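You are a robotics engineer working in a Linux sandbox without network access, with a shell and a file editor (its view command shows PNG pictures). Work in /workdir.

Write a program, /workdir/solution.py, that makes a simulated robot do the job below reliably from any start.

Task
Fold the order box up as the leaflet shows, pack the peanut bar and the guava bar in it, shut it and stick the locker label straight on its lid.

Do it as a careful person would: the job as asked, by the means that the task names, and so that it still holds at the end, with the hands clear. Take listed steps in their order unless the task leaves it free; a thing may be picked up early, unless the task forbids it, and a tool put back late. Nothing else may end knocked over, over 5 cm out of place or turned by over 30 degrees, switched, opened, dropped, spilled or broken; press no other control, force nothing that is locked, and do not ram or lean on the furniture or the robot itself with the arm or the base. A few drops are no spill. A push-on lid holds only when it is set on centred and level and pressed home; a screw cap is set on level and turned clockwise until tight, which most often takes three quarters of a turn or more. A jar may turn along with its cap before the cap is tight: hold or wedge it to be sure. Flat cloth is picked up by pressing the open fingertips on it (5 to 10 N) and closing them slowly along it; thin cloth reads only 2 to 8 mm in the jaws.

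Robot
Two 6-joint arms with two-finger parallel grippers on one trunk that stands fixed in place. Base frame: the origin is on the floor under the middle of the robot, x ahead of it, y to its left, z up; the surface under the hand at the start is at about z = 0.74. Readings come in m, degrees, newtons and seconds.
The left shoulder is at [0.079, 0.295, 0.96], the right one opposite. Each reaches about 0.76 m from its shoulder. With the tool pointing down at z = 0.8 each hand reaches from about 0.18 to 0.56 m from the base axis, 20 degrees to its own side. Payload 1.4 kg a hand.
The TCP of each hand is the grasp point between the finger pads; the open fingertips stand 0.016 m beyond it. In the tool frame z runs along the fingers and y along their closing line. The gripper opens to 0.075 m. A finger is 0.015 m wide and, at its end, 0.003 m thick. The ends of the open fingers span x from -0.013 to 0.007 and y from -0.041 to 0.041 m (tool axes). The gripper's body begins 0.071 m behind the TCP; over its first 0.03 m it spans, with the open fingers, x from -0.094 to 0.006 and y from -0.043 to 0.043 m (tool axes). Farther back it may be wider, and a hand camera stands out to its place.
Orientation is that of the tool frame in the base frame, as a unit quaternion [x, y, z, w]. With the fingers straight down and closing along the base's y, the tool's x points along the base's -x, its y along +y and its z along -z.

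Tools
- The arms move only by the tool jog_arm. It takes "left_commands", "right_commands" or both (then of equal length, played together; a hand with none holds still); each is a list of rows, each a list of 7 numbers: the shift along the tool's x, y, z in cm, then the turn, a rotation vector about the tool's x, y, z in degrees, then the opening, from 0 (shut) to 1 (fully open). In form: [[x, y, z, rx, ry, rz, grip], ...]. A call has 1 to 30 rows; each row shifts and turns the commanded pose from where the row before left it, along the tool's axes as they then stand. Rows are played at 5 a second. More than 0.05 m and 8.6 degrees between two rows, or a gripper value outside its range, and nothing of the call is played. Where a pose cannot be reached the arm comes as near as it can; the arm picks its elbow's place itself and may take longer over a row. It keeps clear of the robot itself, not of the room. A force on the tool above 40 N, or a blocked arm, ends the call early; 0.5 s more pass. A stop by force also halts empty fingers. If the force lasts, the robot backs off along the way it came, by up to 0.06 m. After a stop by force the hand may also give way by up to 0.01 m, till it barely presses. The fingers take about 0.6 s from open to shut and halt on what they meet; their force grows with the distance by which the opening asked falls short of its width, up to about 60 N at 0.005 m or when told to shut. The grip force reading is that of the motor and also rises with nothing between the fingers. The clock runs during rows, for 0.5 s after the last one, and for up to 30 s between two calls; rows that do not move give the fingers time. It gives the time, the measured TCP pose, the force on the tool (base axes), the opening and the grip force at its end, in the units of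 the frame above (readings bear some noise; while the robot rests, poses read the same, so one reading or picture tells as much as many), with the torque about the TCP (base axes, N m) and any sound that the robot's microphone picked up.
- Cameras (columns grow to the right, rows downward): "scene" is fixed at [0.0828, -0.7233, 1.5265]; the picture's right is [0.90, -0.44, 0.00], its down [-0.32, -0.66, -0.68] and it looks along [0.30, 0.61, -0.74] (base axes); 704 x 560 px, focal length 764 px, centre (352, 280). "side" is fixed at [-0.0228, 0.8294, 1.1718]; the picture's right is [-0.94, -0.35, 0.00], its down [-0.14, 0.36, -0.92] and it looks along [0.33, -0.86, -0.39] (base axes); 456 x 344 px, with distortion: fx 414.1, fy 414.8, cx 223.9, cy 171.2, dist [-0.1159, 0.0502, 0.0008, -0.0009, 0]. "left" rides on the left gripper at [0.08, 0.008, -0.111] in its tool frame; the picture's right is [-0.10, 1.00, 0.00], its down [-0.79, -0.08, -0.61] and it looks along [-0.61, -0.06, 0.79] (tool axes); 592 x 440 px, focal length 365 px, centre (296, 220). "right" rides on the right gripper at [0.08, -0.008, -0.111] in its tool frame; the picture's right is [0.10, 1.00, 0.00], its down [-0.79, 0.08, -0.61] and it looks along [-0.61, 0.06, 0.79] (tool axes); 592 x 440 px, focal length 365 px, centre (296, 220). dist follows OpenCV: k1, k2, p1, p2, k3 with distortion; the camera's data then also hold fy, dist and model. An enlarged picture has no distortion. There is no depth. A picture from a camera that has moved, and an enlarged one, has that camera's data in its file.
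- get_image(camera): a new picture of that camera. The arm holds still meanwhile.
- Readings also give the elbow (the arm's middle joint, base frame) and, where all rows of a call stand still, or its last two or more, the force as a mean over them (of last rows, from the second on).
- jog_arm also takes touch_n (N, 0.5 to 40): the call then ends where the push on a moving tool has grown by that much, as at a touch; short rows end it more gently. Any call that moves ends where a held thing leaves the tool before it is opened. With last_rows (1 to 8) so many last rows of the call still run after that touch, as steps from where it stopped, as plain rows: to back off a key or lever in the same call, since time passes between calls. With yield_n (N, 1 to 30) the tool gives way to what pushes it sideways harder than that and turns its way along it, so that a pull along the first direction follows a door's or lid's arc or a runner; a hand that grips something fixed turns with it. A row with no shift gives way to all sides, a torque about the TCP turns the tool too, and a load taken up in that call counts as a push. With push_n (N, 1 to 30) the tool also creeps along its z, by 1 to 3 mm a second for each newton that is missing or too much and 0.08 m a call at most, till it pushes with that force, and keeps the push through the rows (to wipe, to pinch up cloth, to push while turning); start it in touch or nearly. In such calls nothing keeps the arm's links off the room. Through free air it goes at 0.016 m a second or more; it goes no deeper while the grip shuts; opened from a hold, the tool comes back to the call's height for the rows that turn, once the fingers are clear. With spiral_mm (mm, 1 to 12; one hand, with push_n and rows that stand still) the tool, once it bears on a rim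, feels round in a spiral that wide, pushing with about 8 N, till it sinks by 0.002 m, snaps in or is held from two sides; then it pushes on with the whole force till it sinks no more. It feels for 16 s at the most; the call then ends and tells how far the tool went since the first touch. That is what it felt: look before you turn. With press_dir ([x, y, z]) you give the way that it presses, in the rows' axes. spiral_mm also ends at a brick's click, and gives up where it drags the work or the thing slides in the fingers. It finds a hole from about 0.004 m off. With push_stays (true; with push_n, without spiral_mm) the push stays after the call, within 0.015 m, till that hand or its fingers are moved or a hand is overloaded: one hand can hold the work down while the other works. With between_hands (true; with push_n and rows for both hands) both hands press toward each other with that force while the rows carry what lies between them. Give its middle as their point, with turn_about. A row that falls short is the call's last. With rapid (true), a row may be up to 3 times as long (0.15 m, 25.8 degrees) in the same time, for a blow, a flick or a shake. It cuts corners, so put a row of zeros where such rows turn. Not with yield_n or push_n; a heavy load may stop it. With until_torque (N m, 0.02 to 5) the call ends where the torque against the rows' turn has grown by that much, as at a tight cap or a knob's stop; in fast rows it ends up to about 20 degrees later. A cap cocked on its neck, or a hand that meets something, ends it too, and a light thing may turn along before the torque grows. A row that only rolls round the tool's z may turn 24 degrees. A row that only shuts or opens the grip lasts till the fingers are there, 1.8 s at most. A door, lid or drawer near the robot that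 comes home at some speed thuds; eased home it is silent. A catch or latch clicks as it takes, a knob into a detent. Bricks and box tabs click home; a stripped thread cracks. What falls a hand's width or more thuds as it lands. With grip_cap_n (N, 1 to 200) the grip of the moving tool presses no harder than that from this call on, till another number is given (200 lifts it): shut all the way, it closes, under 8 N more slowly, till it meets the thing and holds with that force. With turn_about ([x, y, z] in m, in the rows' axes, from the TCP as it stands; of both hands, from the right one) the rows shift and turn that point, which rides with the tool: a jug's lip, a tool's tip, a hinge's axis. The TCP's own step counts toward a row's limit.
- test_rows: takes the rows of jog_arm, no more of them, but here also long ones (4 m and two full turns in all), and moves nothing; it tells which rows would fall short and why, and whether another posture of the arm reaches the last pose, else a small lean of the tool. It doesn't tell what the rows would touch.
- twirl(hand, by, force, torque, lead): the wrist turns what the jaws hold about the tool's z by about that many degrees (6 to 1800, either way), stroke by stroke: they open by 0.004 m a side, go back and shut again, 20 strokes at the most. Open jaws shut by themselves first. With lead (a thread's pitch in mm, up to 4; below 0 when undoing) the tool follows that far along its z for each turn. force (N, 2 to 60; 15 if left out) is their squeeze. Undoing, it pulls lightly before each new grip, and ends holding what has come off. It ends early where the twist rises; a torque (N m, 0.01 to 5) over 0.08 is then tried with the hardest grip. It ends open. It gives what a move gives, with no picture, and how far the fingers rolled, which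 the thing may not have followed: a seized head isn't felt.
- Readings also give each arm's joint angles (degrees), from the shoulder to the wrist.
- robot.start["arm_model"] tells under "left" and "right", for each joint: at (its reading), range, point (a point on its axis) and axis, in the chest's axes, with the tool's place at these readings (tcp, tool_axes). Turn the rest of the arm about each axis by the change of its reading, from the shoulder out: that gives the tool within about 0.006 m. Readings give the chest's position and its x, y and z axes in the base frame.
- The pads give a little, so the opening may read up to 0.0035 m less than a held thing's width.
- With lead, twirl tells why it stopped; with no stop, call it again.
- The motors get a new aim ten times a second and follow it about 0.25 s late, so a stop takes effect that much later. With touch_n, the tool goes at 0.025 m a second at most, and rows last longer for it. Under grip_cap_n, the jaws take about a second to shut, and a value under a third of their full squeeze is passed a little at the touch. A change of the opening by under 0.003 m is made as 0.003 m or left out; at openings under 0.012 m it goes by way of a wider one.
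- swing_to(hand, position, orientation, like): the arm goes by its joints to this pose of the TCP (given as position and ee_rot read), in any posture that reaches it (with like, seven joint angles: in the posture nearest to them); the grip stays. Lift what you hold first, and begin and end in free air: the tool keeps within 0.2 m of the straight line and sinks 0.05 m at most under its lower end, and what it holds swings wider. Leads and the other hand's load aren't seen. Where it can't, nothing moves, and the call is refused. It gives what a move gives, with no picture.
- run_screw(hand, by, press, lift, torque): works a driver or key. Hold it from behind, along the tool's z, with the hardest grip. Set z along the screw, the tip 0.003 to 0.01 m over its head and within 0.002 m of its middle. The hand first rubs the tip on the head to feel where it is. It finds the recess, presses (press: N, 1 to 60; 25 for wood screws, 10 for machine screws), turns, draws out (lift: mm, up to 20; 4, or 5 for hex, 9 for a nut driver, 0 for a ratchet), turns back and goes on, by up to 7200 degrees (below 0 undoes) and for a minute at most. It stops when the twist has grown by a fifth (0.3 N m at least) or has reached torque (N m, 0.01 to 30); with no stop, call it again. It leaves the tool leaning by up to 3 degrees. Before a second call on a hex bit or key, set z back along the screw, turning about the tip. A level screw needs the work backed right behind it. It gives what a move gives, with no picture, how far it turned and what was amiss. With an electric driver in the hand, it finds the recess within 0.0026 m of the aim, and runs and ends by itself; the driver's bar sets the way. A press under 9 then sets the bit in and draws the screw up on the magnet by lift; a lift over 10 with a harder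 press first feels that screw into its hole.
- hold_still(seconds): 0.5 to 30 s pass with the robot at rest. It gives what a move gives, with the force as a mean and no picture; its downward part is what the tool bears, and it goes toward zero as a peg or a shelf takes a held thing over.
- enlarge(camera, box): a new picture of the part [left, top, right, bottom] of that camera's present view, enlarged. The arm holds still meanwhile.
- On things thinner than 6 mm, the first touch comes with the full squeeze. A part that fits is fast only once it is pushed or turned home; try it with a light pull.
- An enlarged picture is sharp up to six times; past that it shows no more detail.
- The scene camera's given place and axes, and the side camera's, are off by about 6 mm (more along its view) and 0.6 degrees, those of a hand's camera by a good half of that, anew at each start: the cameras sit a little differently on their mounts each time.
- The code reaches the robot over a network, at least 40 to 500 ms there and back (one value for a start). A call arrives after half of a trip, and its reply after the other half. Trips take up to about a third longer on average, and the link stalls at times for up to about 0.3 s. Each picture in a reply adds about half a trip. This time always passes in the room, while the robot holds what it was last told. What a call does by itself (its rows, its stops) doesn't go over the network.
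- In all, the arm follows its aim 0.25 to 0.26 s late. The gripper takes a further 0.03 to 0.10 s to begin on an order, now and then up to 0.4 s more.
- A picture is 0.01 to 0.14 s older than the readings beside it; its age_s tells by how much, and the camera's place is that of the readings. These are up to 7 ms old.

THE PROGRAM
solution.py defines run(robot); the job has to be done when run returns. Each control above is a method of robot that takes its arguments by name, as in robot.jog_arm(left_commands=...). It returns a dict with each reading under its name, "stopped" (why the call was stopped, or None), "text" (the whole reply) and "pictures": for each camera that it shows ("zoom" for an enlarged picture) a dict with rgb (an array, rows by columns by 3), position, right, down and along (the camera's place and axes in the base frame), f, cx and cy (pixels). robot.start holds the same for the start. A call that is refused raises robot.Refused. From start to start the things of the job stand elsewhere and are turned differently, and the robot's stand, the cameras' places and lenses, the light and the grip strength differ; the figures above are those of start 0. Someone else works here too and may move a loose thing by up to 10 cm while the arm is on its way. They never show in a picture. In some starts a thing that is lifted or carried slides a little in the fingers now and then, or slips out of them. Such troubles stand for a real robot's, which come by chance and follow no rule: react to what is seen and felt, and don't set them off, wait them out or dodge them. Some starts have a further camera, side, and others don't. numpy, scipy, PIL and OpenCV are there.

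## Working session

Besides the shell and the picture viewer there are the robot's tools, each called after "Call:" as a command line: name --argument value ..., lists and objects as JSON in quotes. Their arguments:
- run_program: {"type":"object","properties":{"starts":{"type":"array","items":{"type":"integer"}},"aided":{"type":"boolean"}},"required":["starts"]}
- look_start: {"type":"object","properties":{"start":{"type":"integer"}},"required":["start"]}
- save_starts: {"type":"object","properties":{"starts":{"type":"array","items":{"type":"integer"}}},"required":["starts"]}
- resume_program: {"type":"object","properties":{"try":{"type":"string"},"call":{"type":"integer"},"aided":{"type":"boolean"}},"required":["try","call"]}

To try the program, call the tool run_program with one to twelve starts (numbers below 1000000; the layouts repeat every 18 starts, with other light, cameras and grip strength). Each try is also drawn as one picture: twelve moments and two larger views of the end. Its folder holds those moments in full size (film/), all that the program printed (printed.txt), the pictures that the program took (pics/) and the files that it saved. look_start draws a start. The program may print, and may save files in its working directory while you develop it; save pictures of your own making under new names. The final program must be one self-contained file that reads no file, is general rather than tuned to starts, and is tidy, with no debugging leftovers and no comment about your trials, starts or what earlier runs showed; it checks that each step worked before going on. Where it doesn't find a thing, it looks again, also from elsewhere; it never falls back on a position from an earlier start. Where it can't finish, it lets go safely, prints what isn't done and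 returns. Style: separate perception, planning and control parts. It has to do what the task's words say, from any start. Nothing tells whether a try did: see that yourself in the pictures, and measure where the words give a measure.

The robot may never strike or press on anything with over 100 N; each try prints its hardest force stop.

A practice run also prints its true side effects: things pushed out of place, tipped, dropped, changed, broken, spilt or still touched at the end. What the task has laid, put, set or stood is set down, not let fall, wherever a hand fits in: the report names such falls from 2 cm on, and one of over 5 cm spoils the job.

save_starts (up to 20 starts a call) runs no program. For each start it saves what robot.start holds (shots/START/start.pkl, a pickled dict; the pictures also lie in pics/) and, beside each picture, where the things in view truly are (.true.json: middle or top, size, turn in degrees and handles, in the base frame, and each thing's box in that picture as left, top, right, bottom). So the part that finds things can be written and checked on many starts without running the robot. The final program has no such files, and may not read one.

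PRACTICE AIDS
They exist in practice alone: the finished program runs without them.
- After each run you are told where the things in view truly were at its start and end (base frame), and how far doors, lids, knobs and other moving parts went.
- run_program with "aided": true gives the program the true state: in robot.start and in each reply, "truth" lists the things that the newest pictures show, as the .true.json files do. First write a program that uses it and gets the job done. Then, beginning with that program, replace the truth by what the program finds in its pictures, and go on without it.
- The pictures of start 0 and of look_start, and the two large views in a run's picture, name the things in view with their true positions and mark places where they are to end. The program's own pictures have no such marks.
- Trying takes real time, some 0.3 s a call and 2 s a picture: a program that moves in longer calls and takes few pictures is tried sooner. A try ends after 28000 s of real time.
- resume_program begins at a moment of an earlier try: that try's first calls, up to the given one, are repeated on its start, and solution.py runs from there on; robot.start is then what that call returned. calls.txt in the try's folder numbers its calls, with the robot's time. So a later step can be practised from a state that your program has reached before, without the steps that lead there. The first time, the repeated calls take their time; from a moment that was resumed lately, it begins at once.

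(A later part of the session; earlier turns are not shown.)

```bash
cd /workdir && cat src/a_geom.py src/b_model.py src/c0_world.py src/c1_armmodel.py
```

```text
from dataclasses import dataclass, field, replace
from itertools import product

import cv2
import numpy as np
from scipy.spatial.transform import Rotation

# ----------------------------------------------------------------------------------------------
# Geometry: poses are 4 x 4 matrices, lengths in m, angles in degrees
# ----------------------------------------------------------------------------------------------

X, Y, Z = np.eye(3)
MM = 0.001
SIDES = ("left", "right")
SIGN = {"left": 1.0, "right": -1.0}
OTHER = {"left": "right", "right": "left"}


def unit(v):
    v = np.asarray(v, float)
    return v / np.maximum(np.linalg.norm(v, axis=-1, keepdims=True), 1e-12)


def sin(degrees):
    return np.sin(np.radians(degrees))


def cos(degrees):
    return np.cos(np.radians(degrees))


def rotvec(v):
    """The rotation matrix of a rotation vector in radians."""
    return cv2.Rodrigues(np.asarray(v, float))[0]


def rot(axis, degrees):
    K = np.array([[0, -axis[2], axis[1]], [axis[2], 0, -axis[0]], [-axis[1], axis[0], 0]])
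    angle = np.asarray(degrees, float)[..., None, None]
    return np.eye(3) + sin(angle) * K + (1 - cos(angle)) * (K @ K)


def log_rot(R):
    return Rotation.from_matrix(R).as_rotvec()


def pose(R=np.eye(3), p=(0.0, 0.0, 0.0)):
    T = np.zeros(np.broadcast_shapes(np.shape(R)[:-2], np.shape(p)[:-1]) + (4, 4))
    T[..., :3, :3], T[..., :3, 3], T[..., 3, 3] = R, p, 1.0
    return T


def inv(T):
    return pose(T[:3, :3].T, -T[:3, :3].T @ T[:3, 3])


def apply(T, points):
    points = np.asarray(points, float)
    if T.ndim == 2 or points.ndim == 1:
        return points @ np.swapaxes(T[..., :3, :3], -1, -2) + T[..., :3, 3]
    return points @ np.swapaxes(T[..., :3, :3], -1, -2) + T[..., None, :3, 3]


def shifted(T, by):
    return pose(T[..., :3, :3], T[..., :3, 3] + by)


def turn_about(point, axis, degrees):
    R = rot(axis, degrees)
    return pose(R, point - R @ np.asarray(point, float))


def gap(A, B):
    """Distance and angle between two poses."""
    cosine = (np.trace(A[:3, :3].T @ B[:3, :3]) - 1) / 2
    return np.linalg.norm(A[:3, 3] - B[:3, 3]), np.degrees(np.arccos(np.clip(cosine, -1, 1)))


def blend(A, B, s):
    R = A[:3, :3] @ rotvec(s * log_rot(A[:3, :3].T @ B[:3, :3]))
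    return pose(R, (1 - s) * A[:3, 3] + s * B[:3, 3])


def nudge(values):
    """The pose of a small shift in mm and a turn in degrees."""
    return pose(rotvec(np.radians(values[3:])), values[:3] * MM)


def wrap(degrees, period=360.0):
    return (degrees + period / 2) % period - period / 2


# ----------------------------------------------------------------------------------------------
# Arm kinematics
# ----------------------------------------------------------------------------------------------

ARM_BASE = {"left": np.array([0.06, 0.3, 0.96]), "right": np.array([0.06, -0.3, 0.96])}
LINKS = np.array([[0, 0, 0], [0.02, 0, 0], [0, 0, 0.264], [0.245, 0, 0.06], [0.074, 0, 0], [0, 0, 0]], float)
JOINT_AXES = np.array([Z, Y, Y, Y, Z, X])
FLANGE_TO_TIP = pose(np.array([-Z, Y, X]).T, (0.1823, 0.0, -0.044))
TCP_TO_TIP = pose(p=(0.0, 0.0, 0.016))
TIP_TO_TCP = inv(TCP_TO_TIP)
WIDEST = 0.075
LINK_MASSES = [(1, 1.47, (0, 0, 0.13)), (2, 0.98, (0.12, 0, 0.054)), (3, 0.47, (0.054, 0, 0.04)),
               (4, 0.4, (0, 0, 0)), (5, 0.7, (0.075, 0, 0))]
JOINT_STIFFNESS = np.array([80.0, 80.0, 80.0, 10.0, 10.0, 10.0])  # N m a radian
JOINT_LOW = np.array([-140.0, -84.0, -84.0, -84.0, -84.0, -114.0])
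JOINT_HIGH = np.array([140.0, 114.0, 81.0, 84.0, 84.0, 114.0])


def joints_from_reading(side, reading):
    s = SIGN[side]
    a = reading
    return np.array([-s * a[0], a[1], a[3] - 90, a[4], s * (a[5] - 90), -s * a[6]])


def joints_to_reading(side, q):
    s = SIGN[side]
    return [float(a) for a in (-s * q[0], q[1], 0, q[2] + 90, q[3], 90 + s * q[4], -s * q[5])]


def joint_margin(q):
    """Degrees left to the nearest joint's end; negative where the joints can't be set so."""
    return np.nan_to_num(np.minimum(q - JOINT_LOW, JOINT_HIGH - q).min(axis=-1), nan=-90.0)


class Chain:
    """An arm's links, from its base to the point between its fingertips."""

    def __init__(self, side, misplacement=np.eye(4)):
        self.side, self.base = side, pose(p=ARM_BASE[side]) @ misplacement

    def frames(self, q):
        """The frames after each of the six joints, and that of the tips."""
        T, frames = self.base, []
        for i, (link, axis) in enumerate(zip(LINKS, JOINT_AXES)):
            T = T @ pose(rot(axis, q[..., i]), link)
            frames.append(T)
        return frames + [T @ FLANGE_TO_TIP]

    def forward(self, q):
        return self.frames(q)[-1]

    def inverse(self, tip):
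        """The elbow-up joint angles for tip poses; NaN where they are out of reach."""
        F = inv(self.base) @ tip @ inv(FLANGE_TO_TIP)
        w = F[..., :3, 3]
        yaw = np.arctan2(w[..., 1], w[..., 0])
        M = rot(Z, -np.degrees(yaw)) @ F[..., :3, :3]
        pitch = np.arctan2(-M[..., 2, 0], M[..., 0, 0])
        swing = np.arcsin(np.clip(M[..., 1, 0], -1, 1))
        roll = np.arctan2(-M[..., 1, 2], M[..., 1, 1])
        r = np.hypot(w[..., 0], w[..., 1]) - LINKS[1, 0] - LINKS[4, 0] * np.cos(pitch)
        h = w[..., 2] + LINKS[4, 0] * np.sin(pitch)
        upper, fore = LINKS[2, 2], np.linalg.norm(LINKS[3])
        cosine = (r * r + h * h - upper ** 2 - fore ** 2) / (2 * upper * fore)
        bend = np.arccos(np.where(np.abs(cosine) > 1, np.nan, cosine))
        shoulder = np.arctan2(r, h) - np.arctan2(fore * np.sin(bend), upper + fore * np.cos(bend))
        elbow = bend - np.arctan2(LINKS[3, 0], LINKS[3, 2])
        return np.degrees(np.stack([yaw, shoulder, elbow, pitch - shoulder - elbow, swing, roll], axis=-1))

    def jacobian(self, q, short=0.0):
        """How a point this far short of the tips moves with each joint's radian."""
        frames = self.frames(q)
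        point = apply(frames[-1], -short * Z)
        return np.stack([np.cross(F[..., :3, :3] @ a, point - F[..., :3, 3]) for F, a in zip(frames, JOINT_AXES)], -1)

    def give(self, q):
        """The degrees by which each joint gives for a newton at the fingertips."""
        return np.degrees(self.jacobian(q) / JOINT_STIFFNESS)

    def gravity_torque(self, q):
        frames, torque = self.frames(q), np.zeros(q.shape)
        for link, mass, centre in LINK_MASSES:
            place = apply(frames[link], centre)
            for i in range(link + 1):
                lever, axis = place - frames[i][..., :3, 3], frames[i][..., :3, :3] @ JOINT_AXES[i]
                torque[..., i] += 9.81 * mass * (lever[..., 0] * axis[..., 1] - lever[..., 1] * axis[..., 0])
        return torque


AS_BUILT = {side: Chain(side) for side in SIDES}  # the arms as the robot itself reckons them
# ----------------------------------------------------------------------------------------------
# The order box: rigid panels on creases. Its frame lies in the middle of the bottom panel,
# with x toward the lid, y to the left and z up.
# ----------------------------------------------------------------------------------------------

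CARD = 0.003  # thickness of the board


class Panel:
    """A panel as it lies in the flat blank. Corners are in mm; a third entry marks that the
    edge from that corner on is a crease and not a cut."""

    def __init__(self, parent, pivot, axis, corners, holes=()):
        self.parent = parent
        self.pivot = np.array([pivot[0], pivot[1], 0.0]) / 1000
        self.axis = np.asarray(axis, float)
        self.outline = np.array([[c[0], c[1], 0.0] for c in corners]) / 1000
        self.holes = [np.array([[c[0], c[1], 0.0] for c in hole]) / 1000 for hole in holes]
        samples = [self._sample(self.outline, [len(c) == 2 for c in corners], 1.0)]
        samples += [self._sample(hole, [True] * len(hole), -1.0) for hole in self.holes]
        self.edge_points = np.vstack([s[0] for s in samples])
        self.edge_normals = np.vstack([s[1] for s in samples])
        self.outward = np.cross(Z, self.axis)

    @staticmethod
    def _sample(loop, is_cut, outward, spacing=0.004):
        following = np.roll(loop, -1, axis=0)
        outward *= np.sign(np.cross(loop, following)[:, 2].sum())
        points, normals = [np.zeros((0, 3))], [np.zeros((0, 3))]
        for a, b, cut in zip(loop, following, is_cut):
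            n = int(np.linalg.norm(b - a) / spacing + 0.1)
            if cut and n:
                points.append(a + np.outer((np.arange(n) + 0.5) / n, b - a))
                normals.append(np.tile(outward * np.cross(unit(b - a), Z), (n, 1)))
        return np.vstack(points), np.vstack(normals)


def make_panels():
    c = "crease"
    notch = [(-115.3 + 10.5 * np.sin(a), 10.5 * np.cos(a)) for a in np.linspace(0, np.pi, 7)]
    corner = [(255 + 22 * np.sin(a), 55.7 + 22 * np.cos(a)) for a in np.linspace(0, np.pi / 2, 6)]
    slots = [[(a * 18, b * 84.6), (a * 42, b * 84.6), (a * 42, b * 89), (a * 18, b * 89)]
             for a in (1, -1) for b in (1, -1)]
    panels = {
        "bottom": Panel("table", (56.5, 0), Y,
                        [(56.5, 93.2, c), (-56.5, 93.2, c), (-56.5, -93.2, c), (56.5, -93.2, c)], slots),
        "front": Panel("bottom", (-56.5, 0), Y,
                       [(-56.5, 90, c), (-115.3, 90)] + notch + [(-115.3, -90, c), (-56.5, -90, c)]),
        "back": Panel("bottom", (56.5, 0), -Y, [(56.5, 90, c), (114.2, 90, c), (114.2, -90, c), (56.5, -90, c)]),
        "lid": Panel("back", (114.2, 0), -Y, [(114.2, 82, c), (223.6, 82, c), (223.6, -82, c), (114.2, -82, c)]),
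        "tuck": Panel("lid", (223.6, 0), -Y,
                      [(223.6, 77.7)] + corner + [(u, -v) for u, v in corner[::-1]] + [(223.6, -77.7, c)]),
    }
    ear = [(113, 90), (111.1, 118.2), (96.9, 143), (64, 143), (59.5, 138.4), (59.5, 90, c)]
    wing = [(218.8, 82), (201.5, 131.5), (164, 131.5), (149, 122.8), (137, 113.8), (126.2, 103), (120, 92.4),
            (118, 82, c)]
    inner = [(54.3, 158.1), (51, 215), (41, 215), (39, 218.3), (21, 218.3), (19, 215)]
    inner += [(-u, v) for u, v in inner[:0:-1]] + [(-54.3, 158.1, c)]
    outer = [(58.3, 93.2), (58.3, 151.3, c), (-58.3, 151.3), (-58.3, 93.2, c)]
    top = [(54.5, 151.3), (54.5, 158.1, c), (-54.5, 158.1), (-54.5, 151.3, c)]
    for side, s in SIGN.items():
        def mirrored(corners, along=1.0):
            return [(along * p[0], s * p[1]) + tuple(p[2:]) for p in corners]
        panels[side + " front ear"] = Panel("front", (0, s * 90), s * X, mirrored(ear, -1.0))
        panels[side + " back ear"] = Panel("back", (0, s * 90), s * X, mirrored(ear))
        panels[side + " wing"] = Panel("lid", (0, s * 82), s * X, mirrored(wing))
        panels[side + " outer"] = Panel("bottom", (0, s * 93.2), s * X, mirrored(outer))
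        panels[side + " top"] = Panel(side + " outer", (0, s * 151.3), s * X, mirrored(top))
        panels[side + " inner"] = Panel(side + " top", (0, s * 158.1), s * X, mirrored(inner))
    return panels


PANELS = make_panels()


def panel_frames(angles, box=np.eye(4)):
    """For each panel, the pose that carries its points in the flat blank to where they are.
    The bottom's angle is that by which it is tipped up about its rear edge."""
    frames = {}
    for name, panel in PANELS.items():
        frames[name] = frames.get(panel.parent, box) @ turn_about(panel.pivot, panel.axis, angles.get(name, 0.0))
    return frames
class World:
    """What is known of the work place."""

    crease_strength = 0.9  # N m for each metre of crease

    def __init__(self):
        self.table = 0.74
        self.box = None
        self.angles = dict.fromkeys(PANELS, 0.0)
        self.things = {}

    def blocks(self):
        return self.things

    def frames(self, **moved):
        return panel_frames({**self.angles, **moved}, self.box)

    def is_fast(self, name):
        """Whether the panel is part of a side wall that has been rolled in."""
        return name.endswith(("outer", "top", "inner", "ear")) and self.angles[name.split()[0] + " outer"] > 80
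class ArmModel:
    """How an arm and its camera differ from what the motors tell. The rows of its values are the
    joints' offsets, their sag under gravity, their play, and how base and camera are misplaced."""

    USUAL = np.array([[0] * 6, [0, 0.05, 0.16, 0.36, 0.05, 0], [-0.21, -0.07, -0.05, 0.13, 0.11, 0.16],
                      [0, 0, 1, 0, -0.7, 0], [0] * 6], float)
    SPREAD = np.array([[0.5, 0.7, 0.8, 3, 3, 3], [0.01, 0.02, 0.06, 0.1, 0.2, 0.01], [0.04] * 6,
                       [12, 8, 3, 0.4, 0.5, 0.1], [3.5, 3.5, 5, 0.35, 0.35, 0.35]])

    def __init__(self, side, mount):
        self.side, self.given_mount = side, mount
        self.adopt(self.USUAL)

    def adopt(self, values):
        self.values = values.reshape(5, 6)
        self.offsets, self.sag, self.play, base, camera = self.values
        self.chain, self.mount = Chain(self.side, nudge(base)), self.given_mount @ nudge(camera)

    def error(self, q, slip):
        return self.offsets + self.sag * self.chain.gravity_torque(q) + self.play * slip


def camera_pose(picture):
    U, _, V = np.linalg.svd(np.array([picture["right"], picture["down"], picture["along"]]).T)
    return pose(U @ V, picture["position"])
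```

```bash
cd /workdir && cat src/d_plan.py src/e_ctl.py
```

```text
# ==============================================================================================
# PLANNING: the room that arms and things take up, and the choice among ways to make a move
# ==============================================================================================

class Failure(Exception):
    """A step that didn't work or can't be made."""


def chain_of_balls(a, b, count):
    return np.linspace(a, b, count) / 1000


FINGER_BALLS = np.vstack([chain_of_balls((3, 1.5, 12, 3), (0, 3, -10, 6), 3),
                          chain_of_balls((-3, 1.5, 12, 3), (-17, 3, -11, 6), 3),
                          chain_of_balls((-2, 5, -22, 8), (-7, 12, -52, 13), 3),
                          chain_of_balls((-22, 5, -23, 8), (-42, 10, -52, 13), 3),
                          chain_of_balls((-25, 12, -54, 13), (-80, 8, -62, 12), 3)])
HAND_BALLS = np.vstack([chain_of_balls((x, -30, -77, 17), (x, 30, -77, 17), 3) for x in (-80, -44, -9)]
                       + [chain_of_balls((-44, 0, -105, 32), (-44, 0, -180, 32), 4),
                          chain_of_balls((-80, 0, -100, 15), (-80, 0, -100, 15), 1),
                          chain_of_balls((0, 0, -122, 9), (65, 0, -122, 9), 5)])
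CAMERA_BALL = np.array([0.088, 0.009, -0.122, 0.019])
LINK_BALLS = {3: np.vstack([chain_of_balls((74, 0, 58, 34), (74, 0, 76, 34), 2),
                            chain_of_balls((7, 0, 0, 50), (52, 0, 70, 32), 3)]),
              2: chain_of_balls((58, 0, 59, 36), (247, 0, 64, 46), 6),
              1: chain_of_balls((0, 0, 140, 45), (-10, 0, 305, 80), 4)}
FINGERS = 2 * len(FINGER_BALLS)  # the first balls of an arm cover its fingers,
FINGER_ENDS = 12  # and the first of those the fingers' ends
HAND = FINGERS + len(HAND_BALLS) + 1


def arm_balls(chain, q, opening):
    """The middles and radii of balls that cover an arm, for any number of postures."""
    frames = chain.frames(q)
    mirror = np.tile([[1, 1, 1, 1], [1, -1, 1, 1]], (len(FINGER_BALLS), 1))
    hand = np.vstack([np.repeat(FINGER_BALLS, 2, axis=0) * mirror, HAND_BALLS, CAMERA_BALL * [1, SIGN[chain.side], 1, 1]])
    spread = np.zeros((HAND, 3))
    spread[:FINGERS, 1] = mirror[:, 1] / 2
    middles = [apply(frames[-1] @ TIP_TO_TCP, hand[:, :3] + np.asarray(opening)[..., None, None] * spread)]
    middles += [apply(frames[link], balls[:, :3]) for link, balls in LINK_BALLS.items()]
    radii = np.concatenate([hand[:, 3]] + [balls[:, 3] for balls in LINK_BALLS.values()])
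    return np.concatenate(middles, axis=-2).astype(np.float32), radii.astype(np.float32)


def ball_gaps(a, b):
    """For each posture in a, the least room between its balls and any of those in b."""
    here, there = a[0].reshape(-1, 3), b[0].reshape(-1, 3)
    squares = (here ** 2).sum(1)[:, None] + (there ** 2).sum(1) - 2 * here @ there.T
    room = (np.sqrt(np.abs(squares)) - np.resize(b[1], len(there))).min(axis=1)
    return (room.reshape(a[0].shape[:-1]) - a[1]).min(axis=-1)


@dataclass
class Block:
    frame: np.ndarray
    half: np.ndarray
    berth: float = 0.025  # the room that an arm should leave to it
    weight: float = 4.0

    def gaps(self, balls):
        local = np.abs(apply(inv(self.frame).astype(np.float32), balls[0])) - np.float32(self.half)
        x, y, z = np.moveaxis(local, -1, 0)
        outside = np.sqrt(np.maximum(x, 0) ** 2 + np.maximum(y, 0) ** 2 + np.maximum(z, 0) ** 2)
        return outside + np.minimum(np.maximum(np.maximum(x, y), z), 0) - balls[1]


SHELF = Block(pose(p=(0.03, 0.0, 0.868)), np.array([0.12, 0.49, 0.026]), 0.03, 6.0)  # both arms stand on it
SHOULDERS = {side: Block(pose(p=ARM_BASE[side] + [0.01, 0, -0.01]), np.array([0.05, 0.05, 0.06]), 0.03, 6.0)
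             for side in SIDES}
ARM_BERTH = 0.035
LEAST_ROOM = 0.008  # nearer to itself than this, the robot cuts a move short


def panel_block(name, frame):
    outline = PANELS[name].outline
    low, high = outline.min(axis=0), outline.max(axis=0)
    if name.endswith("wing"):
        low = low + [0.015, 0, 0]
    weight = {"ear": 0.7, "tuck": 1.0, "wing": 4.0}.get(name.split()[-1], 1.5)
    return Block(frame @ pose(p=(low + high) / 2), (high - low) / 2 + [0, 0, CARD / 2], 0.012, weight)


def crowding(room, berth):
    return np.maximum(0, 1 - room / berth) ** 2


@dataclass
class Step:
    """A waypoint of the fingertips."""
    tip: np.ndarray
    opening: float = 0.0
    push: np.ndarray = field(default_factory=lambda: np.zeros(3))  # the force that they exert there
    angles: dict = field(default_factory=dict)  # the creases that have moved by then
    pace: float = 0.008  # the way covered in one row
    exact: bool = False  # whether the arm is trimmed onto this step before it goes on
    dwell: float = 0.0  # the seconds for which it then waits, so that a crease sets


@dataclass
class Move:
    side: str
    steps: list
    cost: float = 0.0
    note: object = None


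class Planner:
    def __init__(self, world, arms):
        self.world, self.arms = world, arms
        self.random = np.random.default_rng(0)

    def obstacles(self, angles):
        world = self.world
        blocks = dict(world.blocks(), shelf=SHELF)
        if world.box is not None:
            frames = panel_frames({**world.angles, **angles}, world.box)
            blocks.update({name: panel_block(name, frame) for name, frame in frames.items()})
        return blocks

    def gaps(self, balls, angles, touched):
        """The room that each posture leaves to each obstacle. Fingers may meet the touched ones,
        and their ends may come close to whatever lies flat."""
        gaps = {"table": (balls[0][..., FINGER_ENDS:, 2] - balls[1][FINGER_ENDS:]).min(axis=-1) - self.world.table}
        blocks = {"table": Block(np.eye(4), np.zeros(3), 0.012)}
        for name, block in self.obstacles(angles).items():
            flat = block.frame[2, 3] + np.abs(block.frame[2, :3]) @ block.half < self.world.table + 0.006
            if not flat:
                blocks[name] = block
                gaps[name] = block.gaps(balls)[..., FINGERS if name in touched else 0:].min(axis=-1)
        return gaps, blocks

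    def as_read(self, side, q, pushes=None):
        """The joint angles that the robot reads in true postures, or that it is asked for to push there."""
        lead = 0.0 if pushes is None else np.einsum("...i,...ij", pushes, AS_BUILT[side].give(q))
        return q - self.arms[side].model.offsets + lead

    def own_room(self, side, q, openings, pushes=None):
        """The room between each posture and the robot's stand, as the robot itself reckons it."""
        balls = arm_balls(AS_BUILT[side], self.as_read(side, q, pushes), openings)
        return np.minimum(SHELF.gaps(balls).min(axis=-1), SHOULDERS[side].gaps(balls)[..., :HAND].min(axis=-1))

    def costs(self, side, tips, openings, pushes, angles, touched):
        """How cramped each row of tip poses is, apart from the other arm; and its joint angles."""
        chain = self.arms[side].chain
        q = chain.inverse(tips)
        margin = np.minimum(joint_margin(self.as_read(side, q)), joint_margin(self.as_read(side, q, pushes)) + 3).min(axis=1)
        steady = np.nan_to_num(np.abs(np.diff(q, axis=1, prepend=q[:, :1]))).max(axis=(1, 2)) < 120
        able = np.flatnonzero((margin > 0) & steady)
        costs = np.full(len(tips), np.inf)
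        if len(able):
            openings = np.broadcast_to(openings, q.shape[:2])[able]
            middles, radii = arm_balls(chain, q[able], openings)
            worst = {}
            for i, moved in enumerate(angles):
                gaps, blocks = self.gaps((middles[:, i], radii), moved, touched)
                for name, block in blocks.items():
                    worst[name] = np.maximum(worst.get(name, 0), block.weight * crowding(gaps[name], block.berth))
            own = self.own_room(side, q[able], openings, pushes[able]).min(axis=1)
            total = sum(worst.values()) + 1.5 * crowding(margin[able], 12.0) + 6 * crowding(own, 0.025)
            costs[able] = np.where(own > LEAST_ROOM, total, np.inf)
        return costs, q

    def ranked(self, moves, touched):
        """The moves that can be made, cheapest first, each with its joint angles."""
        found = []
        for side in SIDES:
            own = [move for move in moves if move.side == side]
            if own:
                tips = np.array([[step.tip for step in move.steps] for move in own])
                openings = np.array([[step.opening for step in move.steps] for move in own])
                pushes = np.array([[step.push for step in move.steps] for move in own])
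                costs, q = self.costs(side, tips, openings, pushes, [step.angles for step in own[0].steps], touched)
                found += [(replace(m, cost=m.cost + c), j) for m, c, j in zip(own, costs, q) if np.isfinite(c)]
        if not found:
            raise Failure("no arm reaches there")
        return sorted(found, key=lambda entry: entry[0].cost)

    def between_arms(self, side, q, openings, other_q, other_openings, pushes=None, other_pushes=None):
        """The cost of each posture of one arm beside all the given postures of the other."""
        other = OTHER[side]
        true = ball_gaps(arm_balls(self.arms[side].chain, q, openings),
                         arm_balls(self.arms[other].chain, other_q, other_openings))
        read = ball_gaps(arm_balls(AS_BUILT[side], self.as_read(side, q), openings),
                         arm_balls(AS_BUILT[other], self.as_read(other, other_q), other_openings))
        if pushes is not None:
            read = np.minimum(read, ball_gaps(arm_balls(AS_BUILT[side], self.as_read(side, q, pushes), openings),
                                              arm_balls(AS_BUILT[other], self.as_read(other, other_q, other_pushes), other_openings)))
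        return 6 * crowding(np.minimum(true, read), ARM_BERTH) + 20 * (read < LEAST_ROOM)

    def best(self, moves, touched):
        return self.ranked(moves, touched)[0][0]

    def best_with_hold(self, moves, touched, holds):
        """The best move together with a way for the other hand to hold the box down meanwhile."""
        ranked, best = self.ranked(moves, touched), None
        for side in SIDES:
            own = [entry for entry in ranked if entry[0].side == side][:25]
            options = [hold for hold in holds if hold.side != side]
            if not own or not options or own[0][0].cost > ranked[0][0].cost + 3:
                continue
            states = [{}] + [step.angles for step in own[0][0].steps if step.angles]
            tips = np.array([hold.steps[-1].tip for hold in options])
            spans = np.array([hold.steps[-1].opening for hold in options])
            pushes = np.array([[hold.steps[-1].push] for hold in options])
            costs, q = self.costs(OTHER[side], np.repeat(tips[:, None], len(states), axis=1), spans[:, None], pushes, states,
                                  [name for name in PANELS if self.world.is_fast(name)])
            costs += [hold.cost for hold in options]
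            fair = np.argsort(costs)[:min(150, np.isfinite(costs).sum())]
            for move, joints in own:
                if not len(fair) or (best and move.cost + costs[fair[0]] >= best[0]):
                    break
                twist = np.max([np.abs(np.cross(s.tip[:3, 3] - tips[fair, :3, 3], s.push)[:, 2]) for s in move.steps], 0)
                total = move.cost + costs[fair] + (twist / (0.35 + 3 * spans[fair])) ** 4 + self.between_arms(
                    OTHER[side], q[fair, 0], spans[fair], joints, np.array([step.opening for step in move.steps]),
                    options[0].steps[-1].push, np.array([step.push for step in move.steps]))
                if best is None or total.min() < best[0]:
                    best = (total.min(), move, options[fair[total.argmin()]])
        if best is None:
            raise Failure("the box can't be held there")
        return replace(best[1], cost=best[0]), best[2]

    def way(self, side, goal, opening, load=None):
        """Tip poses that lead through free air from where the arm is aimed to the goal."""
        arm, other = self.arms[side], self.arms[OTHER[side]]
        ends = arm.chain.inverse(np.array([arm.aim, goal]))
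        if np.isnan(ends).any():
            raise Failure("out of the arm's reach")
        s = np.linspace(0, 1, 25)[:, None]
        bends = np.hstack([6.75 * s * (1 - s) ** 2, 6.75 * s ** 2 * (1 - s)])
        straight = arm.chain.forward(ends[0] + s * (ends[1] - ends[0]))
        length = np.linalg.norm(np.diff(straight[:, :3, 3], axis=0), axis=1).sum()
        best, reach = (np.inf, np.zeros((2, 3)), None), min(0.06, 0.01 + length / 3)
        detours = np.array([[Z * a, Z * b] for a, b in ((0, 0), (1, 1), (2, 0.3), (0.3, 2), (2, 2))]) * reach * 0.6
        for _ in range(5):
            q = arm.chain.inverse(shifted(straight, bends @ detours))
            for detour, path in zip(detours, q):
                cost = 4 * np.linalg.norm(detour, axis=1).sum()
                if cost < best[0] and joint_margin(self.as_read(side, path[2:-2])).min() > -2:
                    cost += self._way_cost(side, path[1:-1], opening, other, load)
                    best = min(best, (cost, detour, path), key=lambda entry: entry[0])
            if best[0] - 4 * np.linalg.norm(best[1], axis=1).sum() < 0.4:
                break
            detours = best[1] + reach * self.random.normal(size=(14, 2, 3)) * 0.7
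        if best[2] is None:
            raise Failure("no free way for the arm")
        return best[2], best[0]

    def _way_cost(self, side, path, opening, other, load):
        chain = self.arms[side].chain
        balls = arm_balls(chain, path, opening)
        if load is not None:
            balls = (np.concatenate([balls[0], apply(chain.forward(path), load[:, :3])], axis=1),
                     np.concatenate([balls[1], load[:, 3]]))
        gaps, blocks = self.gaps(balls, {}, ())
        gaps["table"] = balls[0][..., 2].min(axis=-1) - self.world.table - 0.012
        costs = sum(2 * block.weight * crowding(gaps[name], block.berth + 0.006) for name, block in blocks.items())
        costs += 10 * crowding(self.own_room(side, path, opening), 0.03)
        return (costs + self.between_arms(side, path, opening, other.true_joints, other.opening)).sum() / 2
# ==============================================================================================
# CONTROL: the soft arms, aimed so that the fingertips go where they should
# ==============================================================================================

BREAKAWAY = 0.15  # degrees of travel over which a joint's friction turns round


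def trailing(side, q, slip):
    """The degrees by which each joint trails its command when it has last moved that way."""
    load = AS_BUILT[side].gravity_torque(q)
    band = [0.43, 0.27, 0.32, 0.85, 0.82, 0.68] + np.abs(load) * [0, 0.14, 0.14, 0.27, 0.49, 0]
    return band * slip + [-0.09, 0.07, -0.28, 0.22, -0.03, -0.01] + load * [0, -0.03, -0.01, -0.09, -0.34, 0]


def read_pose(reply, side):
    """Where the motors say that the fingertips are."""
    return pose(Rotation.from_quat(reply[side + "_ee_rot"]).as_matrix(), reply[side + "_position"]) @ TCP_TO_TIP


class Arm:
    def __init__(self, side, reply):
        self.side, self.built = side, AS_BUILT[side]
        self.model = ArmModel(side, inv(read_pose(reply, side)) @ camera_pose(reply["pictures"][side]))
        self.slip = np.zeros(6)  # the way in which each joint has last moved
        self.read(reply)
        self.aimed_opening = min(self.opening, WIDEST)
        self.restart(read_pose(reply, side))

    def read(self, reply):
        q = joints_from_reading(self.side, reply[self.side + "_joint angles"])
        J = self.built.jacobian(q, TCP_TO_TIP[2, 3])
        finer = np.array(reply[self.side + "_position"]) - (self.built.forward(q) @ TIP_TO_TCP)[:3, 3]
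        self.q = q + np.degrees(J.T @ np.linalg.solve(J @ J.T + 0.002 * np.eye(3), finer))
        self.opening = reply[self.side + "_opening"]

    def restart(self, command):
        self.command, self.slip, self.trim, self.push = command, np.zeros(6), np.zeros(6), np.zeros(3)
        self.aim, self.aimed_q = self.tip, self.q.copy()

    @property
    def chain(self):
        return self.model.chain

    @property
    def true_joints(self):
        return self.q + self.model.error(self.q, self.slip)

    @property
    def tip(self):
        return self.chain.forward(self.true_joints)

    def command_for(self, tip, push):
        """The pose to ask for so that, past friction and give, the tips get there with that force."""
        q = self.chain.inverse(tip)
        if np.isnan(q).any():
            raise Failure("out of the arm's reach")
        q = q - self.model.error(q, np.zeros(6))
        self.slip = np.clip(self.slip + (q - self.aimed_q) / BREAKAWAY, -1, 1)
        self.aim, self.aimed_q, self.push = tip, q, push
        lead = trailing(self.side, q, self.slip) - self.model.play * self.slip + self.trim
        return self.built.forward(np.clip(q + lead + push @ self.built.give(q), JOINT_LOW - 3, JOINT_HIGH + 3))

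    def exerted(self):
        """The force of the fingertips, judged by how far the joints trail their commands."""
        lag = self.built.inverse(self.command) - self.q - trailing(self.side, self.q, self.slip)
        return np.linalg.lstsq(self.built.give(self.q).T, lag, rcond=None)[0]


class Body:
    """Both arms and the cameras."""

    def __init__(self, robot):
        self.robot = robot
        self.arms = {side: Arm(side, robot.start) for side in SIDES}
        self.heard = ""

    def call(self, name, **arguments):
        reply = getattr(self.robot, name)(**arguments)
        if "left_position" in reply:
            for arm in self.arms.values():
                arm.read(reply)
            self.heard += reply["text"]
        return reply

    def follow(self, **steps):
        """Leads one hand, or both together, through their steps."""
        now = {side: Step(self.arms[side].aim, self.arms[side].aimed_opening, self.arms[side].push) for side in steps}
        rows = {side: [] for side in steps}
        for goals in zip(*steps.values()):
            goals = dict(zip(steps, goals))
            count = 1
            for side, goal in goals.items():
                distance, angle = gap(now[side].tip, goal.tip)
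                change = np.linalg.norm((goal.push - now[side].push) * [1, 1, 0.25])
                count = max(count, *np.ceil([distance / goal.pace, angle / 7, change / 1.5,
                                             abs(goal.opening - now[side].opening) / 0.025]).astype(int))
            for s in np.arange(1, count + 1) / count:
                self._add_rows(rows, {side: Step(blend(now[side].tip, goal.tip, s),
                                                 (1 - s) * now[side].opening + s * goal.opening,
                                                 (1 - s) * now[side].push + s * goal.push)
                                      for side, goal in goals.items()})
            now = goals
        self._play(rows)

    def _add_rows(self, rows, goals):
        ends = {side: (self.arms[side].command, self.arms[side].command_for(goal.tip, goal.push))
                for side, goal in goals.items()}
        count = max(int(max(distance / 0.048, angle / 8.3)) + 1 for distance, angle in (gap(*e) for e in ends.values()))
        for side, (start, end) in ends.items():
            arm = self.arms[side]
            arm.aimed_opening = float(np.clip(goals[side].opening, 0, WIDEST))
            for s in np.arange(1, count + 1) / count:
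                command = blend(start, end, s)
                change, arm.command = TCP_TO_TIP @ inv(arm.command) @ command @ TIP_TO_TCP, command
                rows[side].append([*(100 * change[:3, 3]).tolist(), *np.degrees(log_rot(change[:3, :3])).tolist(),
                                   arm.aimed_opening / WIDEST])

    def _play(self, rows):
        for first in range(0, len(next(iter(rows.values()))), 30):
            reply = self.call("jog_arm", **{side + "_commands": own[first:first + 30] for side, own in rows.items()})
            if reply["stopped"] or "out of reach" in reply["text"]:
                for side in rows:
                    self._regain(side, reply)
                raise Failure("a move ended early: %s" % (reply["stopped"] or "out of reach"))

    def _regain(self, side, reply):
        """After a move that was cut short, makes the commanded pose known again."""
        arm, here = self.arms[side], read_pose(reply, side)
        try:
            self.call("swing_to", hand=side, position=(here @ TIP_TO_TCP)[:3, 3].tolist(), like=joints_to_reading(side, arm.q),
                      orientation=Rotation.from_matrix(here[:3, :3]).as_quat().tolist())
        except self.robot.Refused:
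            pass
        arm.restart(here)

    def settle(self, side, tolerance=0.002, tries=2):
        """In free air, trims the command until the tips are at their aim."""
        arm = self.arms[side]
        for _ in range(tries):
            if np.linalg.norm((arm.tip - arm.aim)[:3, 3] * [1, 1, 0.4]) < tolerance:
                break
            miss = 0.6 * (arm.aimed_q - arm.q - arm.model.play * arm.slip)
            slip = np.clip(arm.slip + miss / BREAKAWAY, -1, 1)
            arm.trim, arm.slip = arm.trim + miss - (slip - arm.slip) * BREAKAWAY, slip
            self.follow(**{side: [Step(arm.aim, arm.aimed_opening)] * 2})
        arm.trim = np.zeros(6)
```

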